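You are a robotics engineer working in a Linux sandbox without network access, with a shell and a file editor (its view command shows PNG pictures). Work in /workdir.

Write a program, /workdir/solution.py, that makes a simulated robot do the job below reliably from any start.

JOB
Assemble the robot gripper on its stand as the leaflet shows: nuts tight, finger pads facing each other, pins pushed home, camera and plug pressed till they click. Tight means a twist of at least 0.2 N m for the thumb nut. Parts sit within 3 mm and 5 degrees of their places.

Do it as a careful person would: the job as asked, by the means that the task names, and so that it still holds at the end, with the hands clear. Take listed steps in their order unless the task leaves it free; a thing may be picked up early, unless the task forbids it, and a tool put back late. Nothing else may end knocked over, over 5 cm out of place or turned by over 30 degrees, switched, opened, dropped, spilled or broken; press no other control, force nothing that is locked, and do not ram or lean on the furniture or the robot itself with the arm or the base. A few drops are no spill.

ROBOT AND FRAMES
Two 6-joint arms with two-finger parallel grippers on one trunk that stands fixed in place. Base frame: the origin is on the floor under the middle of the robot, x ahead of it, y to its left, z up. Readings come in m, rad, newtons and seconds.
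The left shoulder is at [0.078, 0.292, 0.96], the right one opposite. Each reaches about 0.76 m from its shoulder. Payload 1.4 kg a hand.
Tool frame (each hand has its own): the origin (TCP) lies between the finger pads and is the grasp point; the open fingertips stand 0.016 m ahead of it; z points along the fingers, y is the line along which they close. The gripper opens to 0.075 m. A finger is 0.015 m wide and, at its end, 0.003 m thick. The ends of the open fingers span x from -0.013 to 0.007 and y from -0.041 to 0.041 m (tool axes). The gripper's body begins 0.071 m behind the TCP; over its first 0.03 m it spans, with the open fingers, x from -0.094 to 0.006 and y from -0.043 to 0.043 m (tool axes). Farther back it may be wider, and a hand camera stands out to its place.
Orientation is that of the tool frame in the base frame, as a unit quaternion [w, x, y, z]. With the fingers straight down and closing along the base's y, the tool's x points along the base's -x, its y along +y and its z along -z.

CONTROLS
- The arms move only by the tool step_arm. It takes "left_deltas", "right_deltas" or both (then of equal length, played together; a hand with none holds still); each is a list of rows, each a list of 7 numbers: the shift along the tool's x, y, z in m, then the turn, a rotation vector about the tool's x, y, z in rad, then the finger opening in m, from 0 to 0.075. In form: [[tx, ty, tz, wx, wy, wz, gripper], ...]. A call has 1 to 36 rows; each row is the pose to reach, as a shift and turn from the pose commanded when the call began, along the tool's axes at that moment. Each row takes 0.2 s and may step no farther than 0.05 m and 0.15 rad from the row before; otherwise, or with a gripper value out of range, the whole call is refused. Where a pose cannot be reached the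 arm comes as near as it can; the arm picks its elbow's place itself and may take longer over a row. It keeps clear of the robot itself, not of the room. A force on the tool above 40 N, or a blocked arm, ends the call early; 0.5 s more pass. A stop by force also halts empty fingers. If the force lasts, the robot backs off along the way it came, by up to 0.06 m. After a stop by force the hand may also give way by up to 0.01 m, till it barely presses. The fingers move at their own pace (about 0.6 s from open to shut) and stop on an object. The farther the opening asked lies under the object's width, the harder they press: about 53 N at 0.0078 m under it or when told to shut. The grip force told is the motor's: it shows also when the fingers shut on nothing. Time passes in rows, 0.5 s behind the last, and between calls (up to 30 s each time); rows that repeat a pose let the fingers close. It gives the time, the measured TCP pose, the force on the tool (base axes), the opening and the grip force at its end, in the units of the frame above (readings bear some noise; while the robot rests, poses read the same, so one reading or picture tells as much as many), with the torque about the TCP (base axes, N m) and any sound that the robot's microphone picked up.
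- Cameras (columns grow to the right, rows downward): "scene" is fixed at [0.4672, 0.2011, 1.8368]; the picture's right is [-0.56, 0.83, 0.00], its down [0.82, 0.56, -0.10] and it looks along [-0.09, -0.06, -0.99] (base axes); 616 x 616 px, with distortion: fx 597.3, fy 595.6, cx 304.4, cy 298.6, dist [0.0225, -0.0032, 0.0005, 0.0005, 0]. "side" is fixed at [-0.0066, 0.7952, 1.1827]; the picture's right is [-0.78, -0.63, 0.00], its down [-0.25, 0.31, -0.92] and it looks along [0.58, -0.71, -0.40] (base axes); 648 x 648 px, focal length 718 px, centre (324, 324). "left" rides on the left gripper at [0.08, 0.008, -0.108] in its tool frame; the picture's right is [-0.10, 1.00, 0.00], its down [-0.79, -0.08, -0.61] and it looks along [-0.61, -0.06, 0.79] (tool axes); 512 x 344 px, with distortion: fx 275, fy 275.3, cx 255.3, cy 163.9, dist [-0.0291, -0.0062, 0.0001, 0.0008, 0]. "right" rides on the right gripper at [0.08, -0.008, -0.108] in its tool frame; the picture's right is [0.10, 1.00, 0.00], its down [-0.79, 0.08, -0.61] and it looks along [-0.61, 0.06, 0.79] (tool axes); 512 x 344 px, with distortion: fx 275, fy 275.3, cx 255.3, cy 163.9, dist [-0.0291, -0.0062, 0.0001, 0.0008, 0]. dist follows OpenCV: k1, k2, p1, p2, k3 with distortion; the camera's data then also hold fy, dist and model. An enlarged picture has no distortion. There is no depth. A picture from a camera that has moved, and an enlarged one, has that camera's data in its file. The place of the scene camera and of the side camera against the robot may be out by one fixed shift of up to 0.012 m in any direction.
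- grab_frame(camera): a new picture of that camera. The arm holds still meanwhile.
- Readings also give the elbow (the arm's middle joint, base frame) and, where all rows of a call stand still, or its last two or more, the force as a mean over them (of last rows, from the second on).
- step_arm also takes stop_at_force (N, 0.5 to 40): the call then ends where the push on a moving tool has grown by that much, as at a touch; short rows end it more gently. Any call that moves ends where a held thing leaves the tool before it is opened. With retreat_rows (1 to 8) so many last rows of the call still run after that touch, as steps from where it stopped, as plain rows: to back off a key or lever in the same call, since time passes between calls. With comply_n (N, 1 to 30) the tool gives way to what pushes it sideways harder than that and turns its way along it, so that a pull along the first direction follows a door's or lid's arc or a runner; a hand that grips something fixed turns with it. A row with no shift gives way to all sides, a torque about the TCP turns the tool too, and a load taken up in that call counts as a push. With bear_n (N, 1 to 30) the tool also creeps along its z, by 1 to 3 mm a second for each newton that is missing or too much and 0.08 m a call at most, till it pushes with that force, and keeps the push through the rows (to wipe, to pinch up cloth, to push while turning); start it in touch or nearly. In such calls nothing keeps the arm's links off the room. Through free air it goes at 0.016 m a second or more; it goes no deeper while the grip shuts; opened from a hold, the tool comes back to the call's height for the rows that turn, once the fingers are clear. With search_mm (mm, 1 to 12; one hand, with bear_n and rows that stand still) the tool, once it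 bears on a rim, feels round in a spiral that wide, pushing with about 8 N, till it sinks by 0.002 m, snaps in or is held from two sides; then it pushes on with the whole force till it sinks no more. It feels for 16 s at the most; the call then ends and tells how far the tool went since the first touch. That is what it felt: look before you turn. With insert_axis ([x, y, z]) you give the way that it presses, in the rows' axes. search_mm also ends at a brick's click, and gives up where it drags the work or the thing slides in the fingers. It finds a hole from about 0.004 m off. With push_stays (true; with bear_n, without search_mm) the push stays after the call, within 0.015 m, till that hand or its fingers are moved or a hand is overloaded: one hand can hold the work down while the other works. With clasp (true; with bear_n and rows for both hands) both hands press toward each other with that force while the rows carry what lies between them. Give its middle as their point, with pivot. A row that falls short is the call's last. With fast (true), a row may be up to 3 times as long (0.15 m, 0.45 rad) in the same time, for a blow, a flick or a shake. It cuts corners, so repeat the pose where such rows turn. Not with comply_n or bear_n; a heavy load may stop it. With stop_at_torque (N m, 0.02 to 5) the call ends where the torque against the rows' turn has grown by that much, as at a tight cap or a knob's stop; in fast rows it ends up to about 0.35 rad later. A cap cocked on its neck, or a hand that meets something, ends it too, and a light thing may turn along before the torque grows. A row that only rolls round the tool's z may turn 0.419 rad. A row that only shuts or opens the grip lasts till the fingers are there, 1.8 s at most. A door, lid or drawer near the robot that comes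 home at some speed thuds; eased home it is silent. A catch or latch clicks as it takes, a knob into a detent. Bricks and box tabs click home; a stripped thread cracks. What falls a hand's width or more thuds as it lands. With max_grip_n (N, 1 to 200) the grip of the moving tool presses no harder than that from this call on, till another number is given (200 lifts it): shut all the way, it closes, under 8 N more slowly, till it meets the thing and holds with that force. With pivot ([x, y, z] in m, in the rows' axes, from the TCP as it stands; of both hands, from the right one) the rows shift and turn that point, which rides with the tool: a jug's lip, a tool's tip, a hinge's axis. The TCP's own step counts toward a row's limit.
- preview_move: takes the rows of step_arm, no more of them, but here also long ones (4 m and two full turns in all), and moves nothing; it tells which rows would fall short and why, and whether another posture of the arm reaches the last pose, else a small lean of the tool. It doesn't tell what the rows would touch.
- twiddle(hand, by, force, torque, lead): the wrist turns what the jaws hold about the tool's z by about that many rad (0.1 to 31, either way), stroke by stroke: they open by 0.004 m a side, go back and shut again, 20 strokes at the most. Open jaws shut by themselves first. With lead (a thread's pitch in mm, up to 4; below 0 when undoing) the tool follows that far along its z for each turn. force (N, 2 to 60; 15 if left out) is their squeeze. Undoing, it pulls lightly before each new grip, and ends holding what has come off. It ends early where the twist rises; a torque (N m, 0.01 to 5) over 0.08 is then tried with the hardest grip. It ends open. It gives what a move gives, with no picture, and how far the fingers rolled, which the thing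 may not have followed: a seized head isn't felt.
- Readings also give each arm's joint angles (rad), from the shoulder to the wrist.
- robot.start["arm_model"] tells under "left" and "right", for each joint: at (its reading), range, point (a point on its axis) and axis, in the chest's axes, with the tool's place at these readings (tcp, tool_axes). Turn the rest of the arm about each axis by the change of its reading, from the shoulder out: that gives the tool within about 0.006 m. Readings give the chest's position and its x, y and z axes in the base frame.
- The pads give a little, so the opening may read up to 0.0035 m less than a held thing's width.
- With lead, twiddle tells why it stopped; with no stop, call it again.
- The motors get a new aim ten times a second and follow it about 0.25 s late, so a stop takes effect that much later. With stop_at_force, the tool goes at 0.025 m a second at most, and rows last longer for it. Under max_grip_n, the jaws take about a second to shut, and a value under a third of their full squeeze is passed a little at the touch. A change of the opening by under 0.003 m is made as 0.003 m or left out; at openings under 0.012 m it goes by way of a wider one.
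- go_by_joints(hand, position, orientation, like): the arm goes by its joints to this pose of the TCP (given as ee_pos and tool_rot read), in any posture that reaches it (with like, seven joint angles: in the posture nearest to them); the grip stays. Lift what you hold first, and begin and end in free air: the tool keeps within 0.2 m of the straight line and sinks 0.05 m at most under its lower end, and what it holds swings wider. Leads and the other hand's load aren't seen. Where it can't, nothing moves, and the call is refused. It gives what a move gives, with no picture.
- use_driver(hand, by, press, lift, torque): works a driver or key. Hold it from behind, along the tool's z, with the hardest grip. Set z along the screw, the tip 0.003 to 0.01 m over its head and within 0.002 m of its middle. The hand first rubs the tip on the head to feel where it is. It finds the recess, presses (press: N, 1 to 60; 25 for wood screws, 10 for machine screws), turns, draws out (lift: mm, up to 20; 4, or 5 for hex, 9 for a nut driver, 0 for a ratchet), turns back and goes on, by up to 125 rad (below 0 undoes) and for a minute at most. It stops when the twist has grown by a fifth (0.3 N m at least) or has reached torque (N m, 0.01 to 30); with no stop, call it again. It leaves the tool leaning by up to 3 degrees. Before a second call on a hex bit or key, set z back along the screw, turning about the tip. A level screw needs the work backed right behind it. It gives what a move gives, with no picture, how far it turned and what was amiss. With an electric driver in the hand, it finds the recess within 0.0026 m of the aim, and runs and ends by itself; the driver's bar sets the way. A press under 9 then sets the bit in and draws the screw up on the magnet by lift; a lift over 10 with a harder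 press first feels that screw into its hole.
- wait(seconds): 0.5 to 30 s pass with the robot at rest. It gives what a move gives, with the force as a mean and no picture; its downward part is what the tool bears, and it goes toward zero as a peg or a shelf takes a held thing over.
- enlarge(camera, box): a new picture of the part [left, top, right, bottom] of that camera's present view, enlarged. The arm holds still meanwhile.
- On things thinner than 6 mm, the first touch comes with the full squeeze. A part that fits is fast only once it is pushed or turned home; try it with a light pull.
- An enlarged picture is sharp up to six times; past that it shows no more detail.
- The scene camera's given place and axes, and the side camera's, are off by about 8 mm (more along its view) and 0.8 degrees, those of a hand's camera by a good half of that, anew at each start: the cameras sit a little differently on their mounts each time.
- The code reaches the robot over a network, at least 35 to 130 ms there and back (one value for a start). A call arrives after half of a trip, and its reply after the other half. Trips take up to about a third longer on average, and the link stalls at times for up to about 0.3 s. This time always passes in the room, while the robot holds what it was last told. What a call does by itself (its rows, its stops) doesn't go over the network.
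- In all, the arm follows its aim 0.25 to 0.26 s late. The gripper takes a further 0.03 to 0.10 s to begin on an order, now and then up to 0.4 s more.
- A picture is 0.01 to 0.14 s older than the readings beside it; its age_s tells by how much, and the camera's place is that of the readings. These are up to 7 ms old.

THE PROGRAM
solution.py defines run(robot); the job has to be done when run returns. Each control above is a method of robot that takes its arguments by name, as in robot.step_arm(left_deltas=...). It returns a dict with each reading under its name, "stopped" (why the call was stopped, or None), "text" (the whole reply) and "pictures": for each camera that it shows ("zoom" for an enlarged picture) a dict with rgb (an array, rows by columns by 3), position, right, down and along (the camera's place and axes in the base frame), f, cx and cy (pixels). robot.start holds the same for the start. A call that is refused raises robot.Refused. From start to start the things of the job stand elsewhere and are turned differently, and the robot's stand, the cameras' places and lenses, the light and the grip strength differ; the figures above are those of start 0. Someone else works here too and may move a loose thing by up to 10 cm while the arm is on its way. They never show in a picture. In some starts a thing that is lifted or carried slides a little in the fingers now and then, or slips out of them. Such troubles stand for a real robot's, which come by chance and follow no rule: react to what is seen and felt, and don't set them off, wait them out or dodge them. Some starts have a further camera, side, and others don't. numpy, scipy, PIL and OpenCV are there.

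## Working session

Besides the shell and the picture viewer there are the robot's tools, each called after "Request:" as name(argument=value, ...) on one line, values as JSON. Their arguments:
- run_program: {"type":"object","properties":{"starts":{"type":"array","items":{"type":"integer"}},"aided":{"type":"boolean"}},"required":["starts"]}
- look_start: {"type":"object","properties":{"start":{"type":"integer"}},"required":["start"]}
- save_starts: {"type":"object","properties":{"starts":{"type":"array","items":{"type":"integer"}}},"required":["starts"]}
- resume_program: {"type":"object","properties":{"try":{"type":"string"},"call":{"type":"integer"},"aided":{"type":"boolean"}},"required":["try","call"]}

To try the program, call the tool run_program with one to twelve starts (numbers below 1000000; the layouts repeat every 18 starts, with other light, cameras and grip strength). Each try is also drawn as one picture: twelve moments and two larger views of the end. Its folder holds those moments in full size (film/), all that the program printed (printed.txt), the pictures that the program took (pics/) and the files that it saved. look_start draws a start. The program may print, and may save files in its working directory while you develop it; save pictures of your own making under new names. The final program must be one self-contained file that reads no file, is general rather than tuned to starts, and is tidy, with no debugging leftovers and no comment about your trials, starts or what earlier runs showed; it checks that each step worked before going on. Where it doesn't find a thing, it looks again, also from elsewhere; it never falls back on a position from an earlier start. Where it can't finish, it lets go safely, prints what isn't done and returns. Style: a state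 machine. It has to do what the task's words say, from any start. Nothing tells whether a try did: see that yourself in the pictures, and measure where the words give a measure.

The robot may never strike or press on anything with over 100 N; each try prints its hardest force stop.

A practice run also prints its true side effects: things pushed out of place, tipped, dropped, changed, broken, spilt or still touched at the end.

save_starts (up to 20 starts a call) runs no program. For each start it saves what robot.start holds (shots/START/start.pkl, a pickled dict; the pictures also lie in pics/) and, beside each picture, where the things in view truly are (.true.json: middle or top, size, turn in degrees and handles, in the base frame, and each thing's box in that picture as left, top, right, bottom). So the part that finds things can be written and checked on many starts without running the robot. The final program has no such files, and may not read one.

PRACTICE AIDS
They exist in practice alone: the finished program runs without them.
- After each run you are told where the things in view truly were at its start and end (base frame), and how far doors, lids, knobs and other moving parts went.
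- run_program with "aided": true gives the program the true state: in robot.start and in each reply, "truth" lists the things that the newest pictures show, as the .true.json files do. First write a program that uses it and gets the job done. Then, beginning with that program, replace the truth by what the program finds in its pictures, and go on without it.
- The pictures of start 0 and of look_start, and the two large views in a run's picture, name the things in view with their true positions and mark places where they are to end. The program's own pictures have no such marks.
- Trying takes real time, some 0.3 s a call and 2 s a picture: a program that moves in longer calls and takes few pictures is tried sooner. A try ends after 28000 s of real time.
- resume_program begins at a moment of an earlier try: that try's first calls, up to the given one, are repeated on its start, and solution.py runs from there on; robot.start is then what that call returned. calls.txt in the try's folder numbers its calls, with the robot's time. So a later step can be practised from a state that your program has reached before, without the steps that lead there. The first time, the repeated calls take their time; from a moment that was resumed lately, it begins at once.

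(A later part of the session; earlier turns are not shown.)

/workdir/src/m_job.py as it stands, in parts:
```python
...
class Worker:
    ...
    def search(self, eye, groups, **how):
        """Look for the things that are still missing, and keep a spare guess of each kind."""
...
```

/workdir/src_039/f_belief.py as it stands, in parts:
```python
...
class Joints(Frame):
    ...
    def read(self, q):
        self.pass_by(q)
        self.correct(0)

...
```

```bash
cd /workdir; cat src/h_hand.py; cat src/k_plan.py
```

```text
# ---------------------------------------------------------------- the hands

OPEN = 0.075
TIP = 14.4
JAW_LEVELS = np.array([(TIP, -4.0, 2.8), (-0.8, -16.6, 5.3), (-13.9, -25, 7.5), (-30.6, -35.6, 14.5),
                       (-45, -90, 20.5), (-70, -94, 25)])
PLAY = spread(0.45, 0.09)
FRICTION = np.array([2.2, 7, 3, 3, 3.5, 2.8]) * 1e-3
STIFFNESS = np.array([80, 80, 80, 10, 10, 10.0])
WRIST = 2.4


def jaw_corners(z):
    """The corners (mm) of a shut jaw's section at the tool's z."""
    far, thick = (np.interp(-z, -JAW_LEVELS[:, 0], JAW_LEVELS[:, k]) for k in (1, 2))
    return np.array([(far, 0, z), (6.6, 0, z), (6.6, thick, z), (far, thick, z)])


def round_about(corners, step):
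    """Points every `step` or so along a closed outline."""
    return np.vstack([np.linspace(a, b, int(np.linalg.norm(b - a) / step) + 1, endpoint=False)
                      for a, b in zip(corners, np.roll(corners, -1, 0))])


def block(x, y, z):
    return np.array([(a, b, c) for a in x for b in y for c in z], float)


class Gripper:
    """The gripper in its tool frame: as balls to keep clear with, as solids that hide things, and as an outline."""

    def __init__(self):
        levels = [(TIP, 3.5), (10, 4), (6, 4), (1, 5), (-4, 5), (-9, 5), (-14, 5), (-20, 6), (-26, 6), (-32, 7),
                  (-38, 8), (-45, 9), (-54, 11), (-63, 11)]
        self.jaw = np.vstack([round_about(jaw_corners(z), step) for z, step in levels]) * MM
        plate = np.vstack([round_about(block((-90, 3), (-44, 44), [z])[[0, 1, 3, 2]], 13) for z in (-74, -94)])
        floor = block(np.linspace(-77, -10, 6), np.linspace(-31, 31, 6), [-74])
        more = [(-44, 0, z, 32) for z in (-115, -140, -166)] + [(x, 0, -116, 12) for x in (5, 25, 45, 65)]
        more += [(90, 0, -120, 24), (-1, 56, -80, 12), (-1, -56, -80, 12)]
        self.body = np.vstack([np.c_[plate, np.full(len(plate), 5)], np.c_[floor, np.full(len(floor), 5)], more]) * MM

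    def jaws(self, opening):
        jaw = self.jaw + EY * opening / 2
        return np.vstack([jaw, jaw * [1, -1, 1]])

    def balls(self, opening):
        return np.vstack([np.pad(self.jaws(opening), ((0, 0), (0, 1))), self.body])

    @staticmethod
    @functools.lru_cache(64)
    def solids(opening):
        pieces = [block((-94, 8), (-65, 65), (-64, -100)), block((-76, -12), (-32, 32), (-100, -200)),
                  block((0, 105), (-20, 20), (-125, -140))]
        for levels in ((TIP, -0.8, -13.9), (-13.9, -30.6), (-30.6, -45, -70)):
            corners = np.vstack([jaw_corners(z) for z in levels]) + EY * opening / 2 / MM
            pieces += [corners, corners * [1, -1, 1]]
        return [(N, far + MM, middle, radius + 2 * MM) for N, far, middle, radius in (hull(p * MM) for p in pieces)]

    @staticmethod
    @functools.lru_cache(8)
    def outline(opening):
        shape = Shape()
        for side in (np.array([1, 1, 1]), np.array([1, -1, 1])):
            inner = (np.array([(-35.6, 0, -30.6), (-16.6, 0, -0.8), (-4.2, 0, 13.2), (6.2, 0, 13.2)])
                     + EY * opening / 2 / MM) * side
            outer = (np.array([(6.5, 2.8, 13.6), (6.8, 7.5, -13.9), (7.1, 22.4, -50)]) + EY * opening / 2 / MM) * side
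            for a, b in zip(inner, inner[1:]):
                shape.line(a, b, EX - EZ, -EY * side + EZ - EX)
            for a, b in zip(outer, outer[1:]):
                shape.line(a, b, EX - EZ, EY * side)
        return shape


GRIPPER = Gripper()


class Mishap(Exception):
    """A move did not go as it should."""


class HeldBack(Mishap):
    """The hand has come up against something."""


class Hand:
    """One arm. It is told where its tool should truly be, and makes up for the errors that the belief knows of."""

    def __init__(self, robot, name, belief):
        model = robot.start["arm_model"][name]
        self.robot, self.name = robot, name
        self.side = 1 if name == "left" else -1
        self.kinematics = Kinematics(model, np.array(robot.start["chest position"]))
        A = adjoint(pose(self.kinematics.foot))
        self.base = Frame(belief, None, pose(), A @ spread([15, 15, 10], 1.2) @ A.T)
        self.joints = Joints(belief, self.base, self.kinematics)
        self.play = Frame(belief, self.joints, pose(), PLAY)
        self.tool = Frame(belief, self.play, pose(), spread([0.7, 0.7, 2], 0.2))
        self.told = pose(robot.start[name + "_ee_pos"], np.array(model["tool_axes"]).T)
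        self.mount = inv(self.told) @ Picture(robot.start["pictures"][name]).told
        self.camera = Frame(belief, self.tool, self.mount, spread([2.6, 2.8, 5.4], 0.35))
        self.joints.read(self.kinematics.solve(self.told)[0])
        self.reply, self.asked, self.held, self.moves, self.clicks = robot.start, OPEN, None, 0, 0
        self.aim, self.sag, self.lag = self.q, np.zeros(6), np.zeros(6)

    @property
    def q(self):
        return self.joints.q

    @property
    def opening(self):
        return self.reply[self.name + "_opening"]

    @property
    def force(self):
        return np.array(self.reply.get(self.name + "_mean force", self.reply[self.name + "_wrist_force"]))

    def read(self, told):
        """Take a new reading of the tool's pose."""
        way = np.linalg.norm(difference(self.told, told) * [1, 1, 1, 0.2, 0.2, 0.2])
        self.play.fade(math.exp(-way / 0.08), PLAY)
        self.told = told
        self.joints.read(self.kinematics.solve(told)[0])

    def take(self, reply):
        w, *xyz = reply[self.name + "_tool_rot"]
        self.reply = reply
        self.moves += 1
        heard = " ".join(line for line in reply["text"].splitlines() if line.startswith("heard"))
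        self.clicks += heard.count("snap") + heard.count("click") - heard.count("pop")
        self.read(pose(reply[self.name + "_ee_pos"], Rotation.from_quat([*xyz, w]).as_matrix()))
        return reply

    def reach(self, T):
        """For many tool poses: roughly the joint readings there, and the room left within the arm's limits."""
        return self.kinematics.solve(inv(self.base.T) @ T, self.joints.errors[:6])

    def readings_for(self, T):
        """The joint readings at which the tool truly is at T."""
        true = q = self.kinematics.solve(inv(self.base.T) @ T @ inv(self.play.local @ self.tool.local))[0]
        for _ in range(3):
            q = true - self.joints.terms(q, self.joints.lag_at(q)) @ self.joints.errors
        return q

    def balls(self, q, opening, load=None, at=None):
        """For many joint readings: the middles and the radii of balls that cover the forearm, the hand and a load."""
        _, elbow, pitch, wrist, T = self.kinematics.frames(q + self.joints.errors[:6])
        T = T if at is None else inv(self.base.T) @ at
        local = GRIPPER.balls(opening)
        if load is not None:
            local = np.vstack([local, np.c_[load, np.zeros(len(load))]])
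        motor = np.cross(wrist - pitch, np.cross(EZ, (pitch - self.kinematics.foot) * [1, 1, 0]))
        motor /= np.linalg.norm(motor, axis=-1, keepdims=True)
        arm = [elbow + (pitch - elbow) * s for s in np.linspace(0, 1, 6)] + [wrist + motor * s for s in (-0.065, 0.04)]
        middles = np.concatenate([local[:, :3] @ T[:, :3, :3].transpose(0, 2, 1) + T[:, None, :3, 3], np.stack(arm, 1)], 1)
        return apply(self.base.T, middles), np.concatenate([local[:, 3], [0.057] * 6, [0.046] * 2])

    def solids(self):
        """What the arm hides, in the room's frame."""
        middles, radii = self.balls(self.q[None], self.opening)
        cube = block(*[(-1, 1)] * 3)
        pieces = [np.vstack([middles[0, k] + 0.73 * radii[k] * cube for k in ends]) for ends in ((-8, -3), (-3, -2, -1))]
        return [hull(piece) for piece in pieces] + moved(GRIPPER.solids(self.opening), self.tool.T)

    def send(self, aims, openings, **options):
        """Give the motors a row of aims (joint angles), with more between them where a step is too long."""
        rows, last = [], self.aim
        for aim, opening in zip(aims, np.broadcast_to(openings, len(aims))):
            d = difference(*self.kinematics.frames(np.array([last, aim]))[-1])
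            count = int(max(np.linalg.norm(d[:3]) / 0.046, np.linalg.norm(d[3:]) / 0.14)) + 1
            rows += [(q, float(np.clip(opening, 0, OPEN))) for q in np.linspace(last, aim, count + 1)[1:]]
            last = aim
        for k in range(0, len(rows), 36):
            part, openings = zip(*rows[k:k + 36])
            deltas = inv(self.kinematics.frames(self.aim)[-1]) @ self.kinematics.frames(np.array(part))[-1]
            deltas = [[*map(float, D[:3, 3]), *map(float, rotvec(D)), o] for D, o in zip(deltas, openings)]
            reply = self.robot.step_arm(**{self.name + "_deltas": deltas}, **options)
            short = "out of reach" in reply["text"]
            for aim in [] if reply["stopped"] or short else part[:-1]:
                self.joints.pass_by(aim - self.sag - self.lag)
            self.aim, self.asked = part[-1], openings[-1]
            if self.take(reply)["stopped"] or short:
                self.anchor()
                if not reply["stopped"]:
                    raise Mishap("the arm could not follow")
                break
        if self.held and self.asked == 0 and self.opening < 3 * MM:
            raise Mishap(f"the {self.held.kind.name} has left the hand")
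        return reply

    def anchor(self):
        """After a stop the motors' aim is not known, so set it to where the arm is."""
        self.aim = self.q
        with contextlib.suppress(self.robot.Refused):
            self.take(self.robot.go_by_joints(hand=self.name, position=self.told[:3, 3].tolist(), orientation=quat(self.told),
                                              like=list(self.reply[self.name + "_joint angles"])))

    def pushing(self, force, point):
        """The wrench in the tool's frame for a force at a point of the room."""
        force, point = force @ self.tool.T[:3, :3], apply(inv(self.tool.T), point)
        return np.concatenate([force, np.cross(point, force)])

    def lever(self, q, T):
        """The lever that a push along the z of a pose has on the wrist, which bears no more than WRIST (N m)."""
        pitch = apply(inv(T) @ self.base.T, self.kinematics.frames(q + self.joints.errors[:6])[2])
        return np.linalg.norm(pitch[..., :2], axis=-1)

    def give(self, wrench):
        """How far the aim must lie beyond the joints for the tool to exert a force and torque (tool frame)."""
        return self.kinematics.jacobian(self.q).T @ wrench / STIFFNESS

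    def follow(self, postures, openings=None, push=None, **options):
        """Go through joint readings that lie a row apart, aiming off by the sag and the friction.

        In touch with something, `push` is the wrench to exert, or one for each row. Else the sag is learnt anew.
        """
        aims, begin, last = [], self.q, self.q
        self.lag = (self.aim - self.q - self.sag).clip(-FRICTION, FRICTION)
        for q, wrench in zip(postures, np.broadcast_to(0 if push is None else push, (len(postures), 6))):
            self.lag, last = (self.lag + 4 * (q - last)).clip(-FRICTION, FRICTION), q
            aims.append(np.clip(q + self.sag + self.lag + (self.give(wrench) if wrench.any() else 0), *self.kinematics.range.T))
        reply = self.send(aims, self.asked if openings is None else openings, **options)
        if reply["stopped"] and not options and not np.any(push):
            raise Mishap(reply["stopped"])
        if push is None and not reply["stopped"]:
            share = 0.4 + 0.6 * ramp(np.abs(postures[-1] - begin).max(), 0.03, 0.2)
            self.sag = (self.sag + share * (postures[-1] - self.q)).clip(-0.06, 0.06)
        return reply

    def spaced(self, corners, step=0.04):
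        """Postures a row apart along straight lines in the joints' space."""
        out = []
        for a, b in zip(corners, corners[1:]):
            T = self.kinematics.frames(np.linspace(a, b, 9))[-1]
            size = np.array([difference(A, B) for A, B in zip(T, T[1:])]).reshape(8, 2, 3)
            count = int(8 * (np.linalg.norm(size, axis=2) / [step, 3.3 * step]).max()) + 1
            out.append(np.linspace(a, b, count + 1)[1:])
        return np.vstack(out)

    def line(self, *goals, step=0.02):
        """Postures that take the tool along straight lines through some poses."""
        poses = []
        for A, B in zip((self.tool.T,) + goals, goals):
            d = difference(A, B)
            count = int(max(np.linalg.norm(d[:3]) / step, np.linalg.norm(d[3:]) / 0.12)) + 1
            poses += [between(A, B, (k + 1) / count) for k in range(count)]
        return np.array([self.readings_for(T) for T in poses])

    def go(self, *goals, step=0.02, opening=None, **options):
        return self.follow(self.line(*goals, step=step), opening, **options)

    def grip(self, opening, **options):
        return self.follow(np.array([self.q] * 3), opening, **options)


def folded(swing):
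    """Joint angles with the hand drawn in, high over the bench; the swing counts toward the other arm."""
    return np.array([swing, -0.48, 2.0, 1.46, math.pi / 2, 0.7])


# ---------------------------------------------------------------- planning

GAP = 3.5 * MM


def shifted(way, T):
    return pose(way) @ T


def crowding(clearances, wanted):
    """What it costs to come as near as that to hard things and to piles."""
    hard, piles = clearances[:2]
    return (2 * ramp(hard, wanted, 0) ** 2 + 30 * ramp(hard, 1.5 * MM, -2 * MM) ** 2 + np.where(hard < -2 * MM, 1e3, 0)
            + 2 * ramp(piles, wanted, 0) ** 2 + 12 * ramp(piles, 0, -0.01))


def strain(room):
    """What it costs to come as near as that to the arm's limits."""
    return np.where(room > 0.04, 1.2 * ramp(room, 0.25, 0.04) ** 2 + 4 * ramp(room, 0.1, 0.04) ** 2, 1e3)


def route(world, hand, goal, opening=0.0):
    """The corners of a clear way through the joints' space to some joint readings, and its cost."""
    load = hand.held and apply(hand.held.local, hand.held.shape.cloud[::2])

    def leg(a, b):
        if (key := (a.tobytes(), b.tobytes())) not in legs:
            postures = hand.spaced([a, b], 0.015)
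            hard, piles, top = world.clearance(*hand.balls(postures, max(opening, hand.opening), load), hand.held)
            costs = 1 + 6 * crowding((np.minimum(hard, top), piles), 0.03)
            if hand.held:
                costs += 3 * ~world.room.on_bench(hand.kinematics.frames(postures)[-1][:, :3, 3], 0.04)
            legs[key] = 0.015 * costs.sum()
        return legs[key]

    def ways_out(q):
        fold = np.array([q[0], *folded(0)[1:5], q[5]])
        lifted, room = hand.kinematics.solve(np.array([pose(EZ * h) for h in (0.04, 0.1)]) @ hand.kinematics.frames(q)[-1])
        ways = [[]] + [[q + s * (fold - q)] for s in (0.25, 0.5, 1)]
        return ways + [[lifted[0]] + way for way in ways[:3]] * bool(room[0] > 0.02) + [[lifted[1]]] * bool(room[1] > 0.02)

    legs, best = {}, (np.inf, None)
    paths = [[hand.q, *out, *back[::-1], goal] for out in ways_out(hand.q) for back in ways_out(goal)]
< truncated lines 305-308 >
...t = 0.0
        for a, b in zip(paths[k], paths[k][1:]):
            cost += leg(a, b) if max(cost, lengths[k]) < best[0] else np.inf
        best = min(best, (cost, paths[k]), key=lambda entry: entry[0])
    return best[1], best[0]


def view_posture(world, hand, target, distance, azimuth=None):
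    """Joint readings from which the hand's camera has a point in view (along an azimuth, if given), and a cost."""
    aim = rot(EY * -20 * DEG) @ EZ
    R = np.array([hand_down(yaw * DEG) @ rot(EY * tilt * DEG) for yaw in range(-180, 180, 15) for tilt in range(-30, 25, 10)])
    scales = np.repeat([1, 1.2, 1.45, 1.75], len(R))
    T = np.tile(np.eye(4), (len(scales), 1, 1))
    T[:, :3, :3] = np.tile(R, (4, 1, 1))
    sight = T[:, :3, :3] @ aim
    T[:, :3, 3] = target - sight * distance * scales[:, None] - T[:, :3, :3] @ hand.mount[:3, 3]
    q, room = hand.reach(T)
    cost = strain(room - 0.06) + 3 * (scales - 1) + 2 * (sight[:, 2] + 0.8) ** 2 + 0.1 * np.abs(q - hand.q).sum(1)
    if azimuth is not None:
        cost += 3 * np.linalg.norm(sight[:, :2] - 0.6 * rot(EZ * azimuth)[:2, 0], axis=1)
    order = np.argsort(cost)[:80]
    hard, piles, top = world.clearance(*hand.balls(q[order], OPEN))
    cost = cost[order] + 3 * crowding((np.minimum(hard - 0.02, top - 0.05), piles), 0.04)
    return q[order[cost.argmin()]], cost.min()


def way_out(world, thing):
    """How to lift a part: straight up, or first along the bench if something stands over it."""
    X = apply(thing.T, thing.shape.cloud[::3])
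    ways = np.array([rot(EZ * k * 30 * DEG) @ EX * far * MM for far in (0, 8, 16, 24, 32) for k in range(12 if far else 1)])
    paths = [[X + way * s + EZ * h * MM for s, h in ((0.5, 4), (1, 4), (1, 15), (1, 25), (1, 35))] for way in ways]
    hard = world.clearance(np.reshape(paths, (len(ways), -1, 3)), 0.0, thing)[0]
    return ways[np.argmin(np.linalg.norm(ways, axis=1) / 0.01 + 20 * ramp(hard, 3 * MM, -6 * MM))] + EZ * 0.035


def span(shape, T):
    """The opening that takes in what lies between the jaws of a shape with the pose T in the tool's frame."""
    x, y, z = apply(T, shape.cloud).T / MM
    within = (z < TIP + 1) & (x < 9) & (x > np.interp(-z, -JAW_LEVELS[:, 0], JAW_LEVELS[:, 1]) - 3)
    return 2 * np.abs(y[within]).max(initial=0) * MM


class Grasps:
    """Ways to hold a part: the tool's pose in its frame, the width, the way to draw back, a cost."""

    def __init__(self, kind, rows):
        self.pose, self.width, self.cost = (np.array(column) for column in zip(*rows))
        clouds = [apply(inv(G), kind.shape.cloud) for G in self.pose]
        self.back = np.array([(TIP + 14) * MM - X[np.abs(X[:, 0]) < 0.03, 2].min(initial=0.01) for X in clouds]).clip(0, 0.06)
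        self.balls = np.array([apply(G, GRIPPER.balls(w + 2 * GAP)[:, :3]) for G, w, _ in rows], np.float32)
        self.radii = GRIPPER.balls(OPEN)[:, 3]


@functools.lru_cache(None)
def ways_to_hold(kind):
    rows = []
    for axis, width, middle, dislike in kind.grips:
        snug, wide = GRIPPER.balls((width + 2) * MM), GRIPPER.jaws((width + 14) * MM)
        for y in (axis, -axis):
            for turn in np.arange(36) * 10 * DEG:
                z = rot(y * turn) @ (EX if axis[2] else -EZ)
                for depth in (3.5, 5, 7, 10, 13):
                    G = pose(np.array(middle) * MM, np.stack([np.cross(y, z), y, z], 1)) @ pose((EZ * (depth - TIP) - EX) * MM)
                    if (kind.shape.distance(apply(G, snug[:, :3])) - 1.5 * snug[:, 3]).min() > 0.3 * MM:
                        cramped = ramp(kind.shape.distance(apply(G, wide)).min(), 6.5 * MM, 0)
                        rows.append((G, width * MM, dislike + 1.2 * ramp(depth, 11, 3) ** 2 + 8 * cramped ** 2))
    return rows


class Place:
    """Where a part may be taken or left: poses that come to the same, the way out, what to do there, costs."""

    def __init__(self, poses, out, turns=(), push=0.0, cost=0.0):
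        self.poses, self.out, self.turns, self.push = poses, out, turns, push
        self.costs = np.broadcast_to(cost, len(poses))

    def tool_poses(self, T, G, back):
        """The tool at the place, on the way out with the part, drawn back without it, and turned."""
        at, drawn = T @ G, np.array(G)
        drawn[..., :3, 3] -= G[..., :3, 2] * np.asarray(back)[..., None]
        return np.stack([at, shifted(self.out, at), T @ drawn] + [T @ turned(EZ * a) @ G for a in self.turns], -3)


class Plan:
    """The cheapest way to bring a part to a place: which hand takes it how, and where it goes next.

    Where no grasp suits both ends, the part is set down once or twice on the way and taken anew. `ghosts` will
    be there by the time the part goes in; with `aside` it is set down first, out of their way.
    """

    def __init__(self, world, thing, step, banned=(), ghosts=(), aside=False):
        self.world, self.thing, self.step, self.banned, self.ghosts, self.aside = world, thing, step, banned, ghosts, aside
        self.places, self.entries, self.cost, self.checked = [], [], np.zeros(0), np.zeros(0, bool)
        holder = next((hand for hand in world.hands if hand.held is thing), None)
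        self.grasps = Grasps(thing.kind, ways_to_hold(thing.kind) + ([(inv(thing.local), holder.opening + MM, 0)] if holder else []))
        if holder:
            self.places.append(None)
            self.entries.append((0, world.hands.index(holder), len(self.grasps.pose) - 1, thing.T))
            self.cost, self.checked = np.zeros(1), np.ones(1, bool)
        elif thing.parent:
            self._add([step.place()])
        else:
            skews = np.array([0] if thing.kind.spin == 0 and abs(thing.T[2, 2]) > 0.9 else [0, 8, -8, 16, -16, 28, -28, 40, -40])
            T = thing.T @ turned(EZ * math.atan2(-thing.T[2, 0], thing.T[2, 1]) * (thing.kind.spin == 0))
            poses = [turned(EZ * skew * DEG, thing.middle) @ T @ twin for skew in skews for twin in thing.kind.twins()]
            self._add([Place(poses, way_out(world, thing), cost=np.repeat(skews, len(poses) // len(skews)) ** 2 / 80)])
        self._add([step.place()])
        self.total, chain = self._search()
        for places in self._rests() if self.total > 7 and (holder or not thing.parent) else ():
            self._add(places)
            self.total, chain = self._search()
            if self.total < 25:
                break
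        if chain:
            (_, hand, grasp, start), (place, _, _, self.end) = self.entries[chain[0]], self.entries[chain[1]]
            self.hand, self.final, self.skew = world.hands[hand], place == 1, inv(thing.T) @ start
            self.grasp, self.width, self.back = self.grasps.pose[grasp], self.grasps.width[grasp], self.grasps.back[grasp]

    def _add(self, places):
        grasps, costs = self.grasps, [self.cost]
        for place in places:
            for T, extra in zip(place.poses, place.costs):
                down = -grasps.pose[:, :3, 2] @ T[2, :3]
                ids = np.flatnonzero((down > -0.1) & (np.abs(grasps.pose[:, :3, 1] @ T[2, :3]) < 0.75))
                floor = min(BENCH - T[2, 3], (self.thing.shape.cloud @ T[2, :3]).min())
                top = (grasps.balls[ids] @ T[2, :3].astype(np.float32) - grasps.radii).min(1) - floor
                ids, top = ids[top > 0.4 * MM], top[top > 0.4 * MM]
                if not len(ids):
                    continue
                poses = place.tool_poses(T, grasps.pose[ids], grasps.back[ids])
                base = (extra + grasps.cost[ids] / 2 + 0.6 * ramp(top, 3 * MM, 0) ** 2 + (8 if place.turns else 0.8) * (1 - down[ids])
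                        + 6 * (grasps.pose[ids, :3, 1] @ T[2, :3]) ** 2)
                for k, hand in enumerate(self.world.hands):
                    q, room = hand.reach(poses)
                    cost = base + strain(room.min(1)) * (8 if place.turns else 3 if place.push else 1)
                    if place.push:
                        cost += 4 * ramp(place.push * hand.lever(q[:, 0], T), 0.5 * WRIST, 2.5 * WRIST)
                    for other, tool in self.banned:
                        alike = np.abs(poses[:, 0, :3] - tool[:3]) < [0.3, 0.3, 0.3, 0.03]
                        cost += 3 * (other is hand) * alike.all((1, 2))
                    self.entries += [(len(self.places), k, g, T) for g in ids[cost < 100]]
                    costs.append(cost[cost < 100])
            self.places.append(place)
        self.cost = np.concatenate(costs)
        self.checked = np.concatenate([self.checked, np.zeros(len(self.cost) - len(self.checked), bool)])

    def _rests(self):
        """Free places on the bench to set the part down in, in batches that lie ever more within both hands' reach."""
        world, kind, room = self.world, self.thing.kind, self.world.room
        cells = room.cells[::5, ::5]
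        spots = apply(room.T, cells).reshape(-1, 3)
        free = np.minimum(*world.clearance(spots[:, None] + EZ * [[0.01], [0.04]], 0.0, self.thing, 0.08)[:2])
        beside = np.abs(cells.reshape(-1, 3)[:, :2] - [0, -0.025]) - [0.09, 0.075]
        free = np.minimum(free, np.linalg.norm(beside.clip(0), axis=1) + 0.01) - ~room.on_bench(spots, 0.008)
        near, far = np.sort([np.linalg.norm((spots - hand.kinematics.foot)[:, :2], axis=1) for hand in world.hands], 0)
        options = []
        for up in kind.set_downs:
            upright = abs(up[2]) == 1
            for k in range(1 if upright and not kind.spin else 12 // (kind.spin if upright else 1)):
                yaw = heading(room.T[:3, 0]) + k * 30 * DEG
                X = apply(kind.resting(up, yaw, (0, 0)), kind.shape.cloud) @ room.T[:3, :2]
                footprint = np.zeros((21, 21), np.uint8)
                footprint[tuple(np.round(X.T / (5 * room.CELL) + 10).astype(int))] = 1
                fit = cv2.erode(free.reshape(cells.shape[:2]), footprint).ravel()
                options.append((up, yaw, fit.clip(None, 0.05) - 0.3 * (np.abs(near - 0.35) - 0.07).clip(0) - (fit < 0.005)))
        for weight in (0.1, 0.4, 1.0):
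            places = []
            for up, yaw, worth in options:
                left = worth - weight * (far - 0.45).clip(0)
                for _ in range(7):
                    if worth[best := left.argmax()] > -0.5:
                        T, way = kind.resting(up, yaw, spots[best]), np.linalg.norm(spots - spots[best], axis=1)
                        places.append(Place([T @ twin for twin in kind.twins()], EZ * 0.035, cost=2.0))
                        left[way < 0.06] = worth[way < 0.015] = -1
            yield places

    def _search(self):
        """Find the cheapest chain of entries, checking for room only those that promise to be part of it."""
        if not self.entries:
            return np.inf, None
        place, hand, grasp = np.array([entry[:3] for entry in self.entries]).T
        hold = hand * len(self.grasps.pose) + grasp
        for _ in range(400):
            resting, rounds = np.where(np.arange(len(self.places)) == 0, 0, np.inf), []
            for k in range(3 if len(self.places) > 2 else 1):
                taken, held = resting[place] + self.cost, np.full(2 * len(self.grasps.pose), np.inf)
                np.minimum.at(held, hold, taken)
                left, resting = held[hold] + self.cost, np.full(len(self.places), np.inf)
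                np.minimum.at(resting, place, left)
                resting[:2 if self.aside and k == 0 else 1] = np.inf
                rounds.append((resting[1], taken, left))
            last = int(np.argmin([entry[0] for entry in rounds]))
            if rounds[last][0] > 60:
                break
            chain, at = [], 1
            for _, taken, left in rounds[last::-1]:
                leave = np.where(place == at, left, np.inf).argmin()
                take = np.where(hold == hold[leave], taken, np.inf).argmin()
                chain, at = [take, leave] + chain, place[take]
            if self.checked[chain].all():
                return rounds[last][0], chain
            for k, entry in enumerate(chain):
                if not self.checked[entry]:
                    rivals = np.flatnonzero((place == place[entry]) & ~self.checked)
                    rivals = rivals[np.argsort(rounds[k // 2][2][rivals] if k % 2 else self.cost[rivals])[:8]]
                    self._check(np.union1d(rivals, entry))
        return np.inf, None

    def _unseen(self, hand, T, tool):
        """The share of the part at T that other things hide from the hand's camera."""
        solids = [solid for thing in (*self.world.things, *self.ghosts) if thing is not self.thing
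                  and np.linalg.norm(thing.middle - T[:3, 3]) < 0.15 for solid in moved(thing.shape.solids, thing.T)]
        return hidden(apply(T, self.thing.shape.cloud[::3]), (tool @ hand.mount)[:3, 3], solids).mean()

    def _at_seat(self, hand, T, tool, width):
        """What it costs if the camera sees the part poorly as it goes in, or if the jaws would pinch another too."""
        out, camera = pose(self.places[1].out * 0.8), (tool @ hand.mount)[:3, 3]
        end_on, from_below = unit(apply(inv(T), camera) - self.thing.kind.middle)[2], camera[2] < T[2, 3]
        pinched = self.world.clearance(apply(tool, GRIPPER.jaws(width - MM))[None], 0.0, self.thing, ghosts=self.ghosts)[0][0] < 0
        return 8 * self._unseen(hand, out @ T, out @ tool) + 2 * ramp(end_on, 0.96, 0.995) + 2 * from_below + 1e3 * pinched

    def _check(self, ids):
        balls, shape = [], self.thing.shape
        for k in ids:
            place, hand, grasp, T = self.entries[k]
            hand, opening = self.world.hands[hand], self.grasps.width[grasp] + 2 * GAP
            poses = self.places[place].tool_poses(T, self.grasps.pose[grasp], self.grasps.back[grasp])
            poses = np.concatenate([poses, [between(poses[0], other, 0.4) for other in poses[1:]]])
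            if place == 0:
                opening += max(span(shape, inv(poses[0]) @ self.thing.T) - span(shape, inv(poses[0]) @ T), 0)
                self.cost[k] += 1e3 * (opening > OPEN) + 3 * self._unseen(hand, T, poses[2])
            balls.append(hand.balls(hand.reach(poses)[0], opening, at=poses))
            if place == 1:
                self.cost[k] += self._at_seat(hand, T, poses[0], self.grasps.width[grasp])
            if place > 1:
                spot = apply(T, self.thing.shape.cloud)
                self.cost[k] += crowding(self.world.clearance(spot[None], 6 * MM, self.thing), 0.01)[0]
                self.cost[k] += 1e3 * (not self.world.room.on_bench(spot, 0.005).all())
        ghosts = () if self.aside and place == 0 else self.ghosts
        clear = self.world.clearance(np.concatenate([X for X, _ in balls]), balls[0][1], self.thing, ghosts=ghosts)
        turning = place == 1 and len(self.step.turns) > 0
        self.cost[ids] += crowding([d.reshape(len(ids), -1).min(1) for d in clear], 0.009) * (1 + 2 * turning)
        self.checked[ids] = True
```

```bash
cd /workdir; export OMP_NUM_THREADS=1; python3 tools/mv.py 40_80 903 937; cat tools/mv.py; ls runs/040_start80 | head -30; cat tools/w.py | head -80
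```

```text
903 l q [ 0.966 -0.504  2.214  1.271  1.687  0.836] aim-q [ -51   91 -277  252  -52  -73] sag [ 60  60 -60  60  60  60]
904 l q [0.792 0.872 1.46  0.288 1.898 0.651] aim-q [  5 -65 -22 168 -23  18] sag [-53  60 -60  60 -56 -60]
911 l q [0.814 0.912 1.417 0.205 1.916 0.692] aim-q [ 11 -70 -12 163 -24  28] sag [  8 -60 -19  60 -26  21]
913 l q [0.817 0.909 1.426 0.194 1.918 0.696] aim-q [  7 -83  -8 171 -36  26] sag [  8 -60 -14  60 -27  23]
914 l q [0.809 0.908 1.432 0.185 1.909 0.696] aim-q [  4 -81 -13 180 -30  25] sag [  6 -60 -12  60 -30  23]
915 l q [0.812 0.908 1.425 0.192 1.914 0.698] aim-q [  7 -82 -13 173 -26  22] sag [  6 -60 -15  60 -28  23]
916 l q [0.813 0.909 1.428 0.196 1.915 0.695] aim-q [  1 -82  -7 169 -35  19] sag [  5 -60 -12  60 -29  21]
917 l q [0.809 0.909 1.426 0.096 1.91  0.686] aim-q [ 10 -67  -9 163 -25  29] sag [  8 -60 -14  60 -27  23]
918 l q [0.848 0.754 1.589 0.015 1.925 0.703] aim-q [ 10 -79 -38 186 -19  39] sag [  8 -60 -14  60 -27  23]
923 l q [0.856 0.727 1.541 0.252 1.931 0.737] aim-q [  7 -58 -75 205 -22  33] sag [  8 -60 -38  60 -23  34]
929 l q [0.807 0.911 1.39  0.188 1.917 0.699] aim-q [  5 -63 -24 178 -31  23] sag [  5 -51 -60  60 -25  30]
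931 l q [0.814 0.907 1.421 0.191 1.916 0.695] aim-q [ 11 -80 -14 173 -32  25] sag [  7 -60 -26  60 -27  26]
932 l q [0.815 0.908 1.425 0.19  1.915 0.702] aim-q [ 10 -81 -12 174 -33  25] sag [  8 -60 -19  60 -28  28]
933 l q [0.811 0.907 1.423 0.197 1.911 0.694] aim-q [  7 -80  -7 167 -30  24] sag [  8 -60 -17  60 -29  24]
934 l q [0.813 0.907 1.434 0.188 1.914 0.697] aim-q [  8 -80 -14 176 -24  28] sag [  9 -60 -12  60 -27  26]
935 l q [0.813 0.91  1.421 0.084 1.916 0.696] aim-q [  8 -71  -9 167 -25  29] sag [  7 -60 -26  60 -27  26]
936 l q [ 0.853  0.752  1.58  -0.002  1.939  0.72 ] aim-q [  6 -77 -42 188 -27  35] sag [  7 -60 -26  60 -27  26]
import sys,pickle,numpy as np
np.set_printoptions(precision=3,suppress=True,linewidth=200)
r,s=sys.argv[1].split('_');a,b=map(int,sys.argv[2:4])
f=open(f'/workdir/runs/{int(r):03d}_start{s}/moves.pkl','rb')
while True:
    try: m=pickle.load(f)
    except EOFError: break
    if a<=m['call']<=b: print(m['call'],m['hand'][0],'q',m['q'],'aim-q',((m['aims'][-1]-m['q'])*1e3).round().astype(int),'sag',(m['sag']*1e3).round().astype(int))
calls.txt
ck_1008_choose.pkl
ck_1025_end.pkl
ck_169_choose.pkl
ck_216_choose.pkl
ck_258_choose.pkl
ck_314_choose.pkl
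ck_368_choose.pkl
ck_507_choose.pkl
ck_654_choose.pkl
ck_698_choose.pkl
ck_716_choose.pkl
ck_765_choose.pkl
ck_801_choose.pkl
ck_821_choose.pkl
ck_836_choose.pkl
ck_893_choose.pkl
ck_918_choose.pkl
ck_936_choose.pkl
ck_954_choose.pkl
ck_972_choose.pkl
ck_990_choose.pkl
film
film.png
log.txt
moves.pkl
ov
pics
printed.txt
solution.py
import sys; sys.path.insert(0,'/workdir/tools')
def log(*a): pass
exec(open('/workdir/tools/dev.py').read())
src=open('/workdir/src/z_dev.py').read();exec(src[src.index('def upgrade'):src.index('def run(')])
def ck(run,calls):
    r,s=run.split('_');return upgrade(load(glob.glob(f'/workdir/runs/{int(r):03d}_start{s}/ck_{calls}_*')[0]),None)
def chain_of(p):
    tot,chain=p._search();print('total',round(tot,1))
    for k in chain or []: print(why(p,k), 'at',p.entries[k][3][:3,3],'up',p.entries[k][3][2,:3].round(1))
def best(p,pl,n=5,skew0=False):
    ids=np.array([k for k,e in enumerate(p.entries) if e[0]==pl and (not skew0 or apart(e[3],p.thing.T)<1e-4 or any(apart(e[3],p.thing.T@t)<1e-4 for t in p.thing.kind.twins()))],int)
    un=ids[~p.checked[ids]]
    for k in range(0,len(un),50): p._check(un[k:k+50])
    print(' place',pl,len(ids))
    for k in ids[np.argsort(p.cost[ids])[:n]]: print(why(p,k))
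def last(run,k=-2):
    r,s=run.split('_')
    fs=sorted(glob.glob(f'/workdir/runs/{int(r):03d}_start{s}/ck_*'),key=lambda f:int(f.split('ck_')[1].split('_')[0]))
    job=upgrade(load(fs[k]),None);w=job.world
    [w.room.explain(t.shape,t.T) for t in w.things if t.trust>SURE]
    return job,w
def moves(run):
    r,s=run.split('_');f=open(f'/workdir/runs/{int(r):03d}_start{s}/moves.pkl','rb');L={}
    while True:
        try: m=pickle.load(f);L[m['call']]=m
        except EOFError: return L
def after(run,call):
    r,s=run.split('_');ns=sorted(int(f.split('ck_')[1].split('_')[0]) for f in glob.glob(f'/workdir/runs/{int(r):03d}_start{s}/ck_*'))
    return ck(run,min(n for n in ns if n>=call))
def near(run,call,job=None):
    job=job or after(run,call);w=job.world;m=moves(run)[call];h=w.hands[m['hand']=='right'];h.joints.read(m['q'])
    X,r=h.balls(m['q'][None],m['o'],at=h.tool.T[None]);X=X[0]
    print(run,call,'q',m['q'],'aim-q',((m['aims'][-1]-m['q'])*1e3).round());print(h.tool.T[:3])
    print([(t.kind.name,round(float((d:=t.shape.distance(apply(inv(t.T),X))-r).min())*1e3,1),int(d.argmin())) for t in w.things if (t.shape.distance(apply(inv(t.T),X))-r).min()<0.03],'top',round((X[:,2]-r).min()-BENCH,4),(X[:,2]-r).argmin(),[round(float((d-r).min()),3) for d in w.room.distances(X)],round((to_trunk(X)-r).min(),3))
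    return job
```

```bash
cd /workdir; export OMP_NUM_THREADS=1; python3 tools/mv.py 40_80 740 904 | grep ' l q'; grep -n -i -E "reach|clear|short|itself" runs/040_start80/log.txt | head; head -5 runs/040_start80/calls.txt
```

```text
745 l q [0.847 0.735 1.262 0.87  2.06  1.382] aim-q [  -1   13 -149  213  -38    5] sag [ 42  43 -60  60 -60  50]
762 l q [0.776 0.649 1.246 0.915 2.065 1.307] aim-q [  -7   34 -204  238  -29   -2] sag [ -3   6 -60  60 -41   2]
771 l q [-1.116 -0.502  2.231  1.273  1.459  0.643] aim-q [  60   56 -288  250   77   55] sag [ -4  41 -60  60 -32   0]
808 l q [ 0.877 -0.502  2.22   1.265  1.673  0.82 ] aim-q [ -31   89 -283  258  -39  -60] sag [ 60  60 -60  60  60  58]
809 l q [ 0.749  0.46   1.859  0.755  1.393 -1.873] aim-q [   0  -41 -108  225  -35   -6] sag [-33  60 -60  60 -43 -60]
814 l q [ 0.809  0.454  1.952  0.555  1.406 -1.792] aim-q [  8 -77 -77 219 -32  14] sag [  2 -48 -60  60 -31  -3]
816 l q [ 0.819  0.445  1.951  0.551  1.404 -1.773] aim-q [  1 -75 -88 232 -39   6] sag [  4 -60 -60  60 -34   6]
817 l q [ 0.807  0.445  1.95   0.557  1.399 -1.777] aim-q [ -1 -75 -87 225 -35   2] sag [  0 -60 -60  60 -36   3]
818 l q [ 0.812  0.441  1.953  0.551  1.404 -1.779] aim-q [  5 -72 -89 232 -31   8] sag [  1 -60 -60  60 -32   4]
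819 l q [ 0.815  0.442  1.955  0.551  1.404 -1.776] aim-q [  4 -72 -91 232 -39   9] sag [  3 -60 -60  60 -34   6]
820 l q [ 0.814  0.443  1.967  0.397  1.409 -1.782] aim-q [  5 -68 -75 217 -43  14] sag [  4 -60 -60  60 -34   6]
821 l q [ 0.789  0.306  1.984  0.389  1.402 -1.812] aim-q [  -3  -58 -114  237  -35    8] sag [  4 -60 -60  60 -34   6]
831 l q [ 0.782  0.335  1.88   0.753  1.405 -1.796] aim-q [  -6  -25 -135  237  -29    2] sag [  0 -52 -60  60 -32  10]
842 l q [-1.143 -0.592  2.248  1.285  1.45   0.615] aim-q [  87   73 -305  238   92   87] sag [ -4 -32 -60  60 -33  -1]
903 l q [ 0.966 -0.504  2.214  1.271  1.687  0.836] aim-q [ -51   91 -277  252  -52  -73] sag [ 60  60 -60  60  60  60]
904 l q [0.792 0.872 1.46  0.288 1.898 0.651] aim-q [  5 -65 -22 168 -23  18] sag [-53  60 -60  60 -56 -60]
1 3.9 s step_arm
2 8.3 s step_arm
3 8.4 s grab_frame
4 8.7 s enlarge
5 8.9 s enlarge
```

```bash
cd /workdir; export OMP_NUM_THREADS=1; python3 tools/mv.py 40_80 0 745 | grep ' l q' | awk '{print}' | python3 -c "
import sys,re
L=sys.stdin.read().splitlines()
prev=None
for i,l in enumerate(L):
    a=[int(x) for x in re.search(r'aim-q \[([^\]]*)\]',l).group(1).split()]
    if max(map(abs,a))>100 or i%25==0 or i>len(L)-25: print(l)
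" | cut -c1-150 | tail -60
```

```text
1 l q [-1.048 -0.489  1.999  1.455  1.566  0.696] aim-q [-5  2  4  8  1  7] sag [0 0 0 0 0 0]
229 l q [ 0.181  0.27   2.225  0.543  1.585 -1.319] aim-q [-3 -6  1  4 -6 -2] sag [ 2  4 -5  4  3  2]
283 l q [0.888 1.259 0.769 1.005 1.566 0.85 ] aim-q [ -1   7 -26  15  -6  -3] sag [-1  3 -9  4 -3  0]
339 l q [-0.156  1.04   1.194  0.278  1.622  0.114] aim-q [ 0  4  1  1 -1 -1] sag [ 1  1 -2  6  1 -4]
390 l q [ 0.933  0.734  1.832  0.43   1.746 -1.764] aim-q [-4 -6  0 -2 -1  2] sag [-1 -2 -3 -2 -3  1]
425 l q [0.148 0.624 1.671 0.702 1.41  1.844] aim-q [ 5 -8  2 -4  4  5] sag [ 2 -5  5 -5  0  5]
450 l q [0.205 0.964 1.067 1.127 1.466 0.787] aim-q [  4   9 -11  10  -3  -4] sag [ 2 -4  4 -6  2  7]
475 l q [0.149 0.636 1.666 0.698 1.409 1.839] aim-q [  3 -11   9 -12   4   7] sag [ 1 -3 -1 -3  0  3]
485 l q [0.147 0.721 1.527 0.805 1.413 1.57 ] aim-q [  61  261 -477  333   49 -792] sag [ 1  1 -8  6  1  3]
494 l q [0.146 0.687 1.588 0.754 1.403 1.657] aim-q [  61  288 -526  371   60 -878] sag [-1 -6  5 -7  1  2]
514 l q [0.071 0.538 1.754 0.752 1.57  1.571] aim-q [-1  3  7 -8  6  7] sag [ 1  1 -3 -1 -2 -3]
556 l q [ 0.644  0.856  1.196  0.985  1.575 -1.697] aim-q [ 2 -6  7 -3  1 -7] sag [0 0 1 2 2 0]
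581 l q [ 0.626  1.037  0.871  1.131  1.568 -0.922] aim-q [-3  6 -1  6 -3  6] sag [ 0  5 -9 11  2  0]
606 l q [ 0.644  0.861  1.202  0.976  1.573 -1.698] aim-q [ 3 -6 -5  1  4 -4] sag [  1   0 -12   6   3   2]
631 l q [ 0.624  1.029  0.898  1.112  1.564 -0.92 ] aim-q [-3  6 -3  5 -2  4] sag [-1 -4  8  1 -1 -1]
645 l q [ 0.63   1.025  0.908  1.103  1.569 -0.96 ] aim-q [  15 -167  296 -132    4 -739] sag [ 0  1 -8  9  0  5]
668 l q [-0.041  0.531  1.807  0.579  1.71   0.861] aim-q [-1  5 -3  2 -4 -3] sag [ 1 -1 -2  6 -2  1]
670 l q [-0.048  0.602  1.833  0.478  1.712  0.849] aim-q [-1  9 -6  3 -4 -2] sag [ 1 -2 -6  5  0  0]
672 l q [-0.047  0.619  1.819  0.479  1.713  0.852] aim-q [-4  4 -7  0 -7 -6] sag [ 1  1 -8  6 -1  0]
674 l q [-0.051  0.619  1.817  0.476  1.709  0.847] aim-q [ 1  4 -5  4 -2  0] sag [ 0  0 -6  5 -2 -1]
675 l q [-0.052  0.551  1.769  0.593  1.707  0.84 ] aim-q [ -1 -11  -7   7   0   3] sag [ 0  0 -6  5 -2 -1]
677 l q [ 0.438  0.703  1.045  1.233  1.406 -1.093] aim-q [  2 -25  24 -23  -2   0] sag [ 1 -3 -4  4 -1  3]
680 l q [ 0.433  0.681  1.127  1.154  1.412 -1.095] aim-q [ -4 -17  11 -15   1   3] sag [  0 -18  21 -20   2   2]
684 l q [ 0.43   0.676  1.138  1.142  1.41  -1.087] aim-q [-1 -2 -1 -3  3  2] sag [ -1 -13  14 -16   0   4]
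685 l q [ 0.437  0.681  1.132  1.149  1.412 -1.091] aim-q [ 3  1 -3  0  2  2] sag [  0 -10   8 -10   0   3]
686 l q [ 0.439  0.682  1.157  1.123  1.411 -1.085] aim-q [ 1  3 -5  3 -3  2] sag [ 0 -8  5 -7 -1  4]
687 l q [ 0.433  0.691  1.16   1.121  1.409 -1.09 ] aim-q [-2 10 -5 10 -6  1] sag [ 0 -8  5 -7 -1  4]
688 l q [ 0.436  0.686  1.183  1.095  1.413 -1.089] aim-q [  0 -10  -6   7   0   5] sag [ 0 -8  5 -7 -1  4]
689 l q [ 0.435  0.686  1.218  1.057  1.408 -1.084] aim-q [-1  9  0  1 -3  2] sag [ 0 -8  5 -7 -1  4]
690 l q [ 0.439  0.687  1.218  1.057  1.411 -1.087] aim-q [ 0 27  4  7 -3 -1] sag [ 0 -8  5 -7 -1  4]
691 l q [ 0.436  0.693  1.215  1.058  1.406 -1.086] aim-q [-2 41 18  5 -9 -2] sag [ 0 -8  5 -7 -1  4]
692 l q [ 0.435  0.687  1.213  1.062  1.41  -1.087] aim-q [-1  2 -3  1  2  0] sag [ 0 -8  5 -7 -1  4]
693 l q [ 0.436  0.688  1.217  1.059  1.413 -1.087] aim-q [-2 -2 -1 -1  0  0] sag [ 0 -8  5 -7 -1  4]
694 l q [ 0.419  0.658  1.103  1.191  1.411 -1.092] aim-q [ -3  -4 -12  12  -3  -9] sag [ 0 -8  5 -7 -1  4]
707 l q [0.346 1.123 0.665 1.207 1.582 1.8  ] aim-q [ -4  24 -35  41   2  -1] sag [-1  1 -6  6  0 -4]
713 l q [0.345 1.21  0.551 1.253 1.578 1.79 ] aim-q [ -1  45 -56  72  -2  -3] sag [ -2  17 -32  44  -1  -4]
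715 l q [0.344 1.202 0.558 1.178 1.58  1.791] aim-q [  -1   59 -168  230    0   -3] sag [  0  34 -49  60   1  -1]
727 l q [0.486 0.561 1.344 0.832 1.821 0.763] aim-q [   3   40 -175  221   -5   -4] sag [  1  47 -60  60   3  -1]
730 l q [0.587 0.593 1.326 0.853 2.021 0.854] aim-q [  52   53 -164  190 -182   62] sag [  0  33 -60  60  -9  -1]
745 l q [0.847 0.735 1.262 0.87  2.06  1.382] aim-q [  -1   13 -149  213  -38    5] sag [ 42  43 -60  60 -60  50]
```

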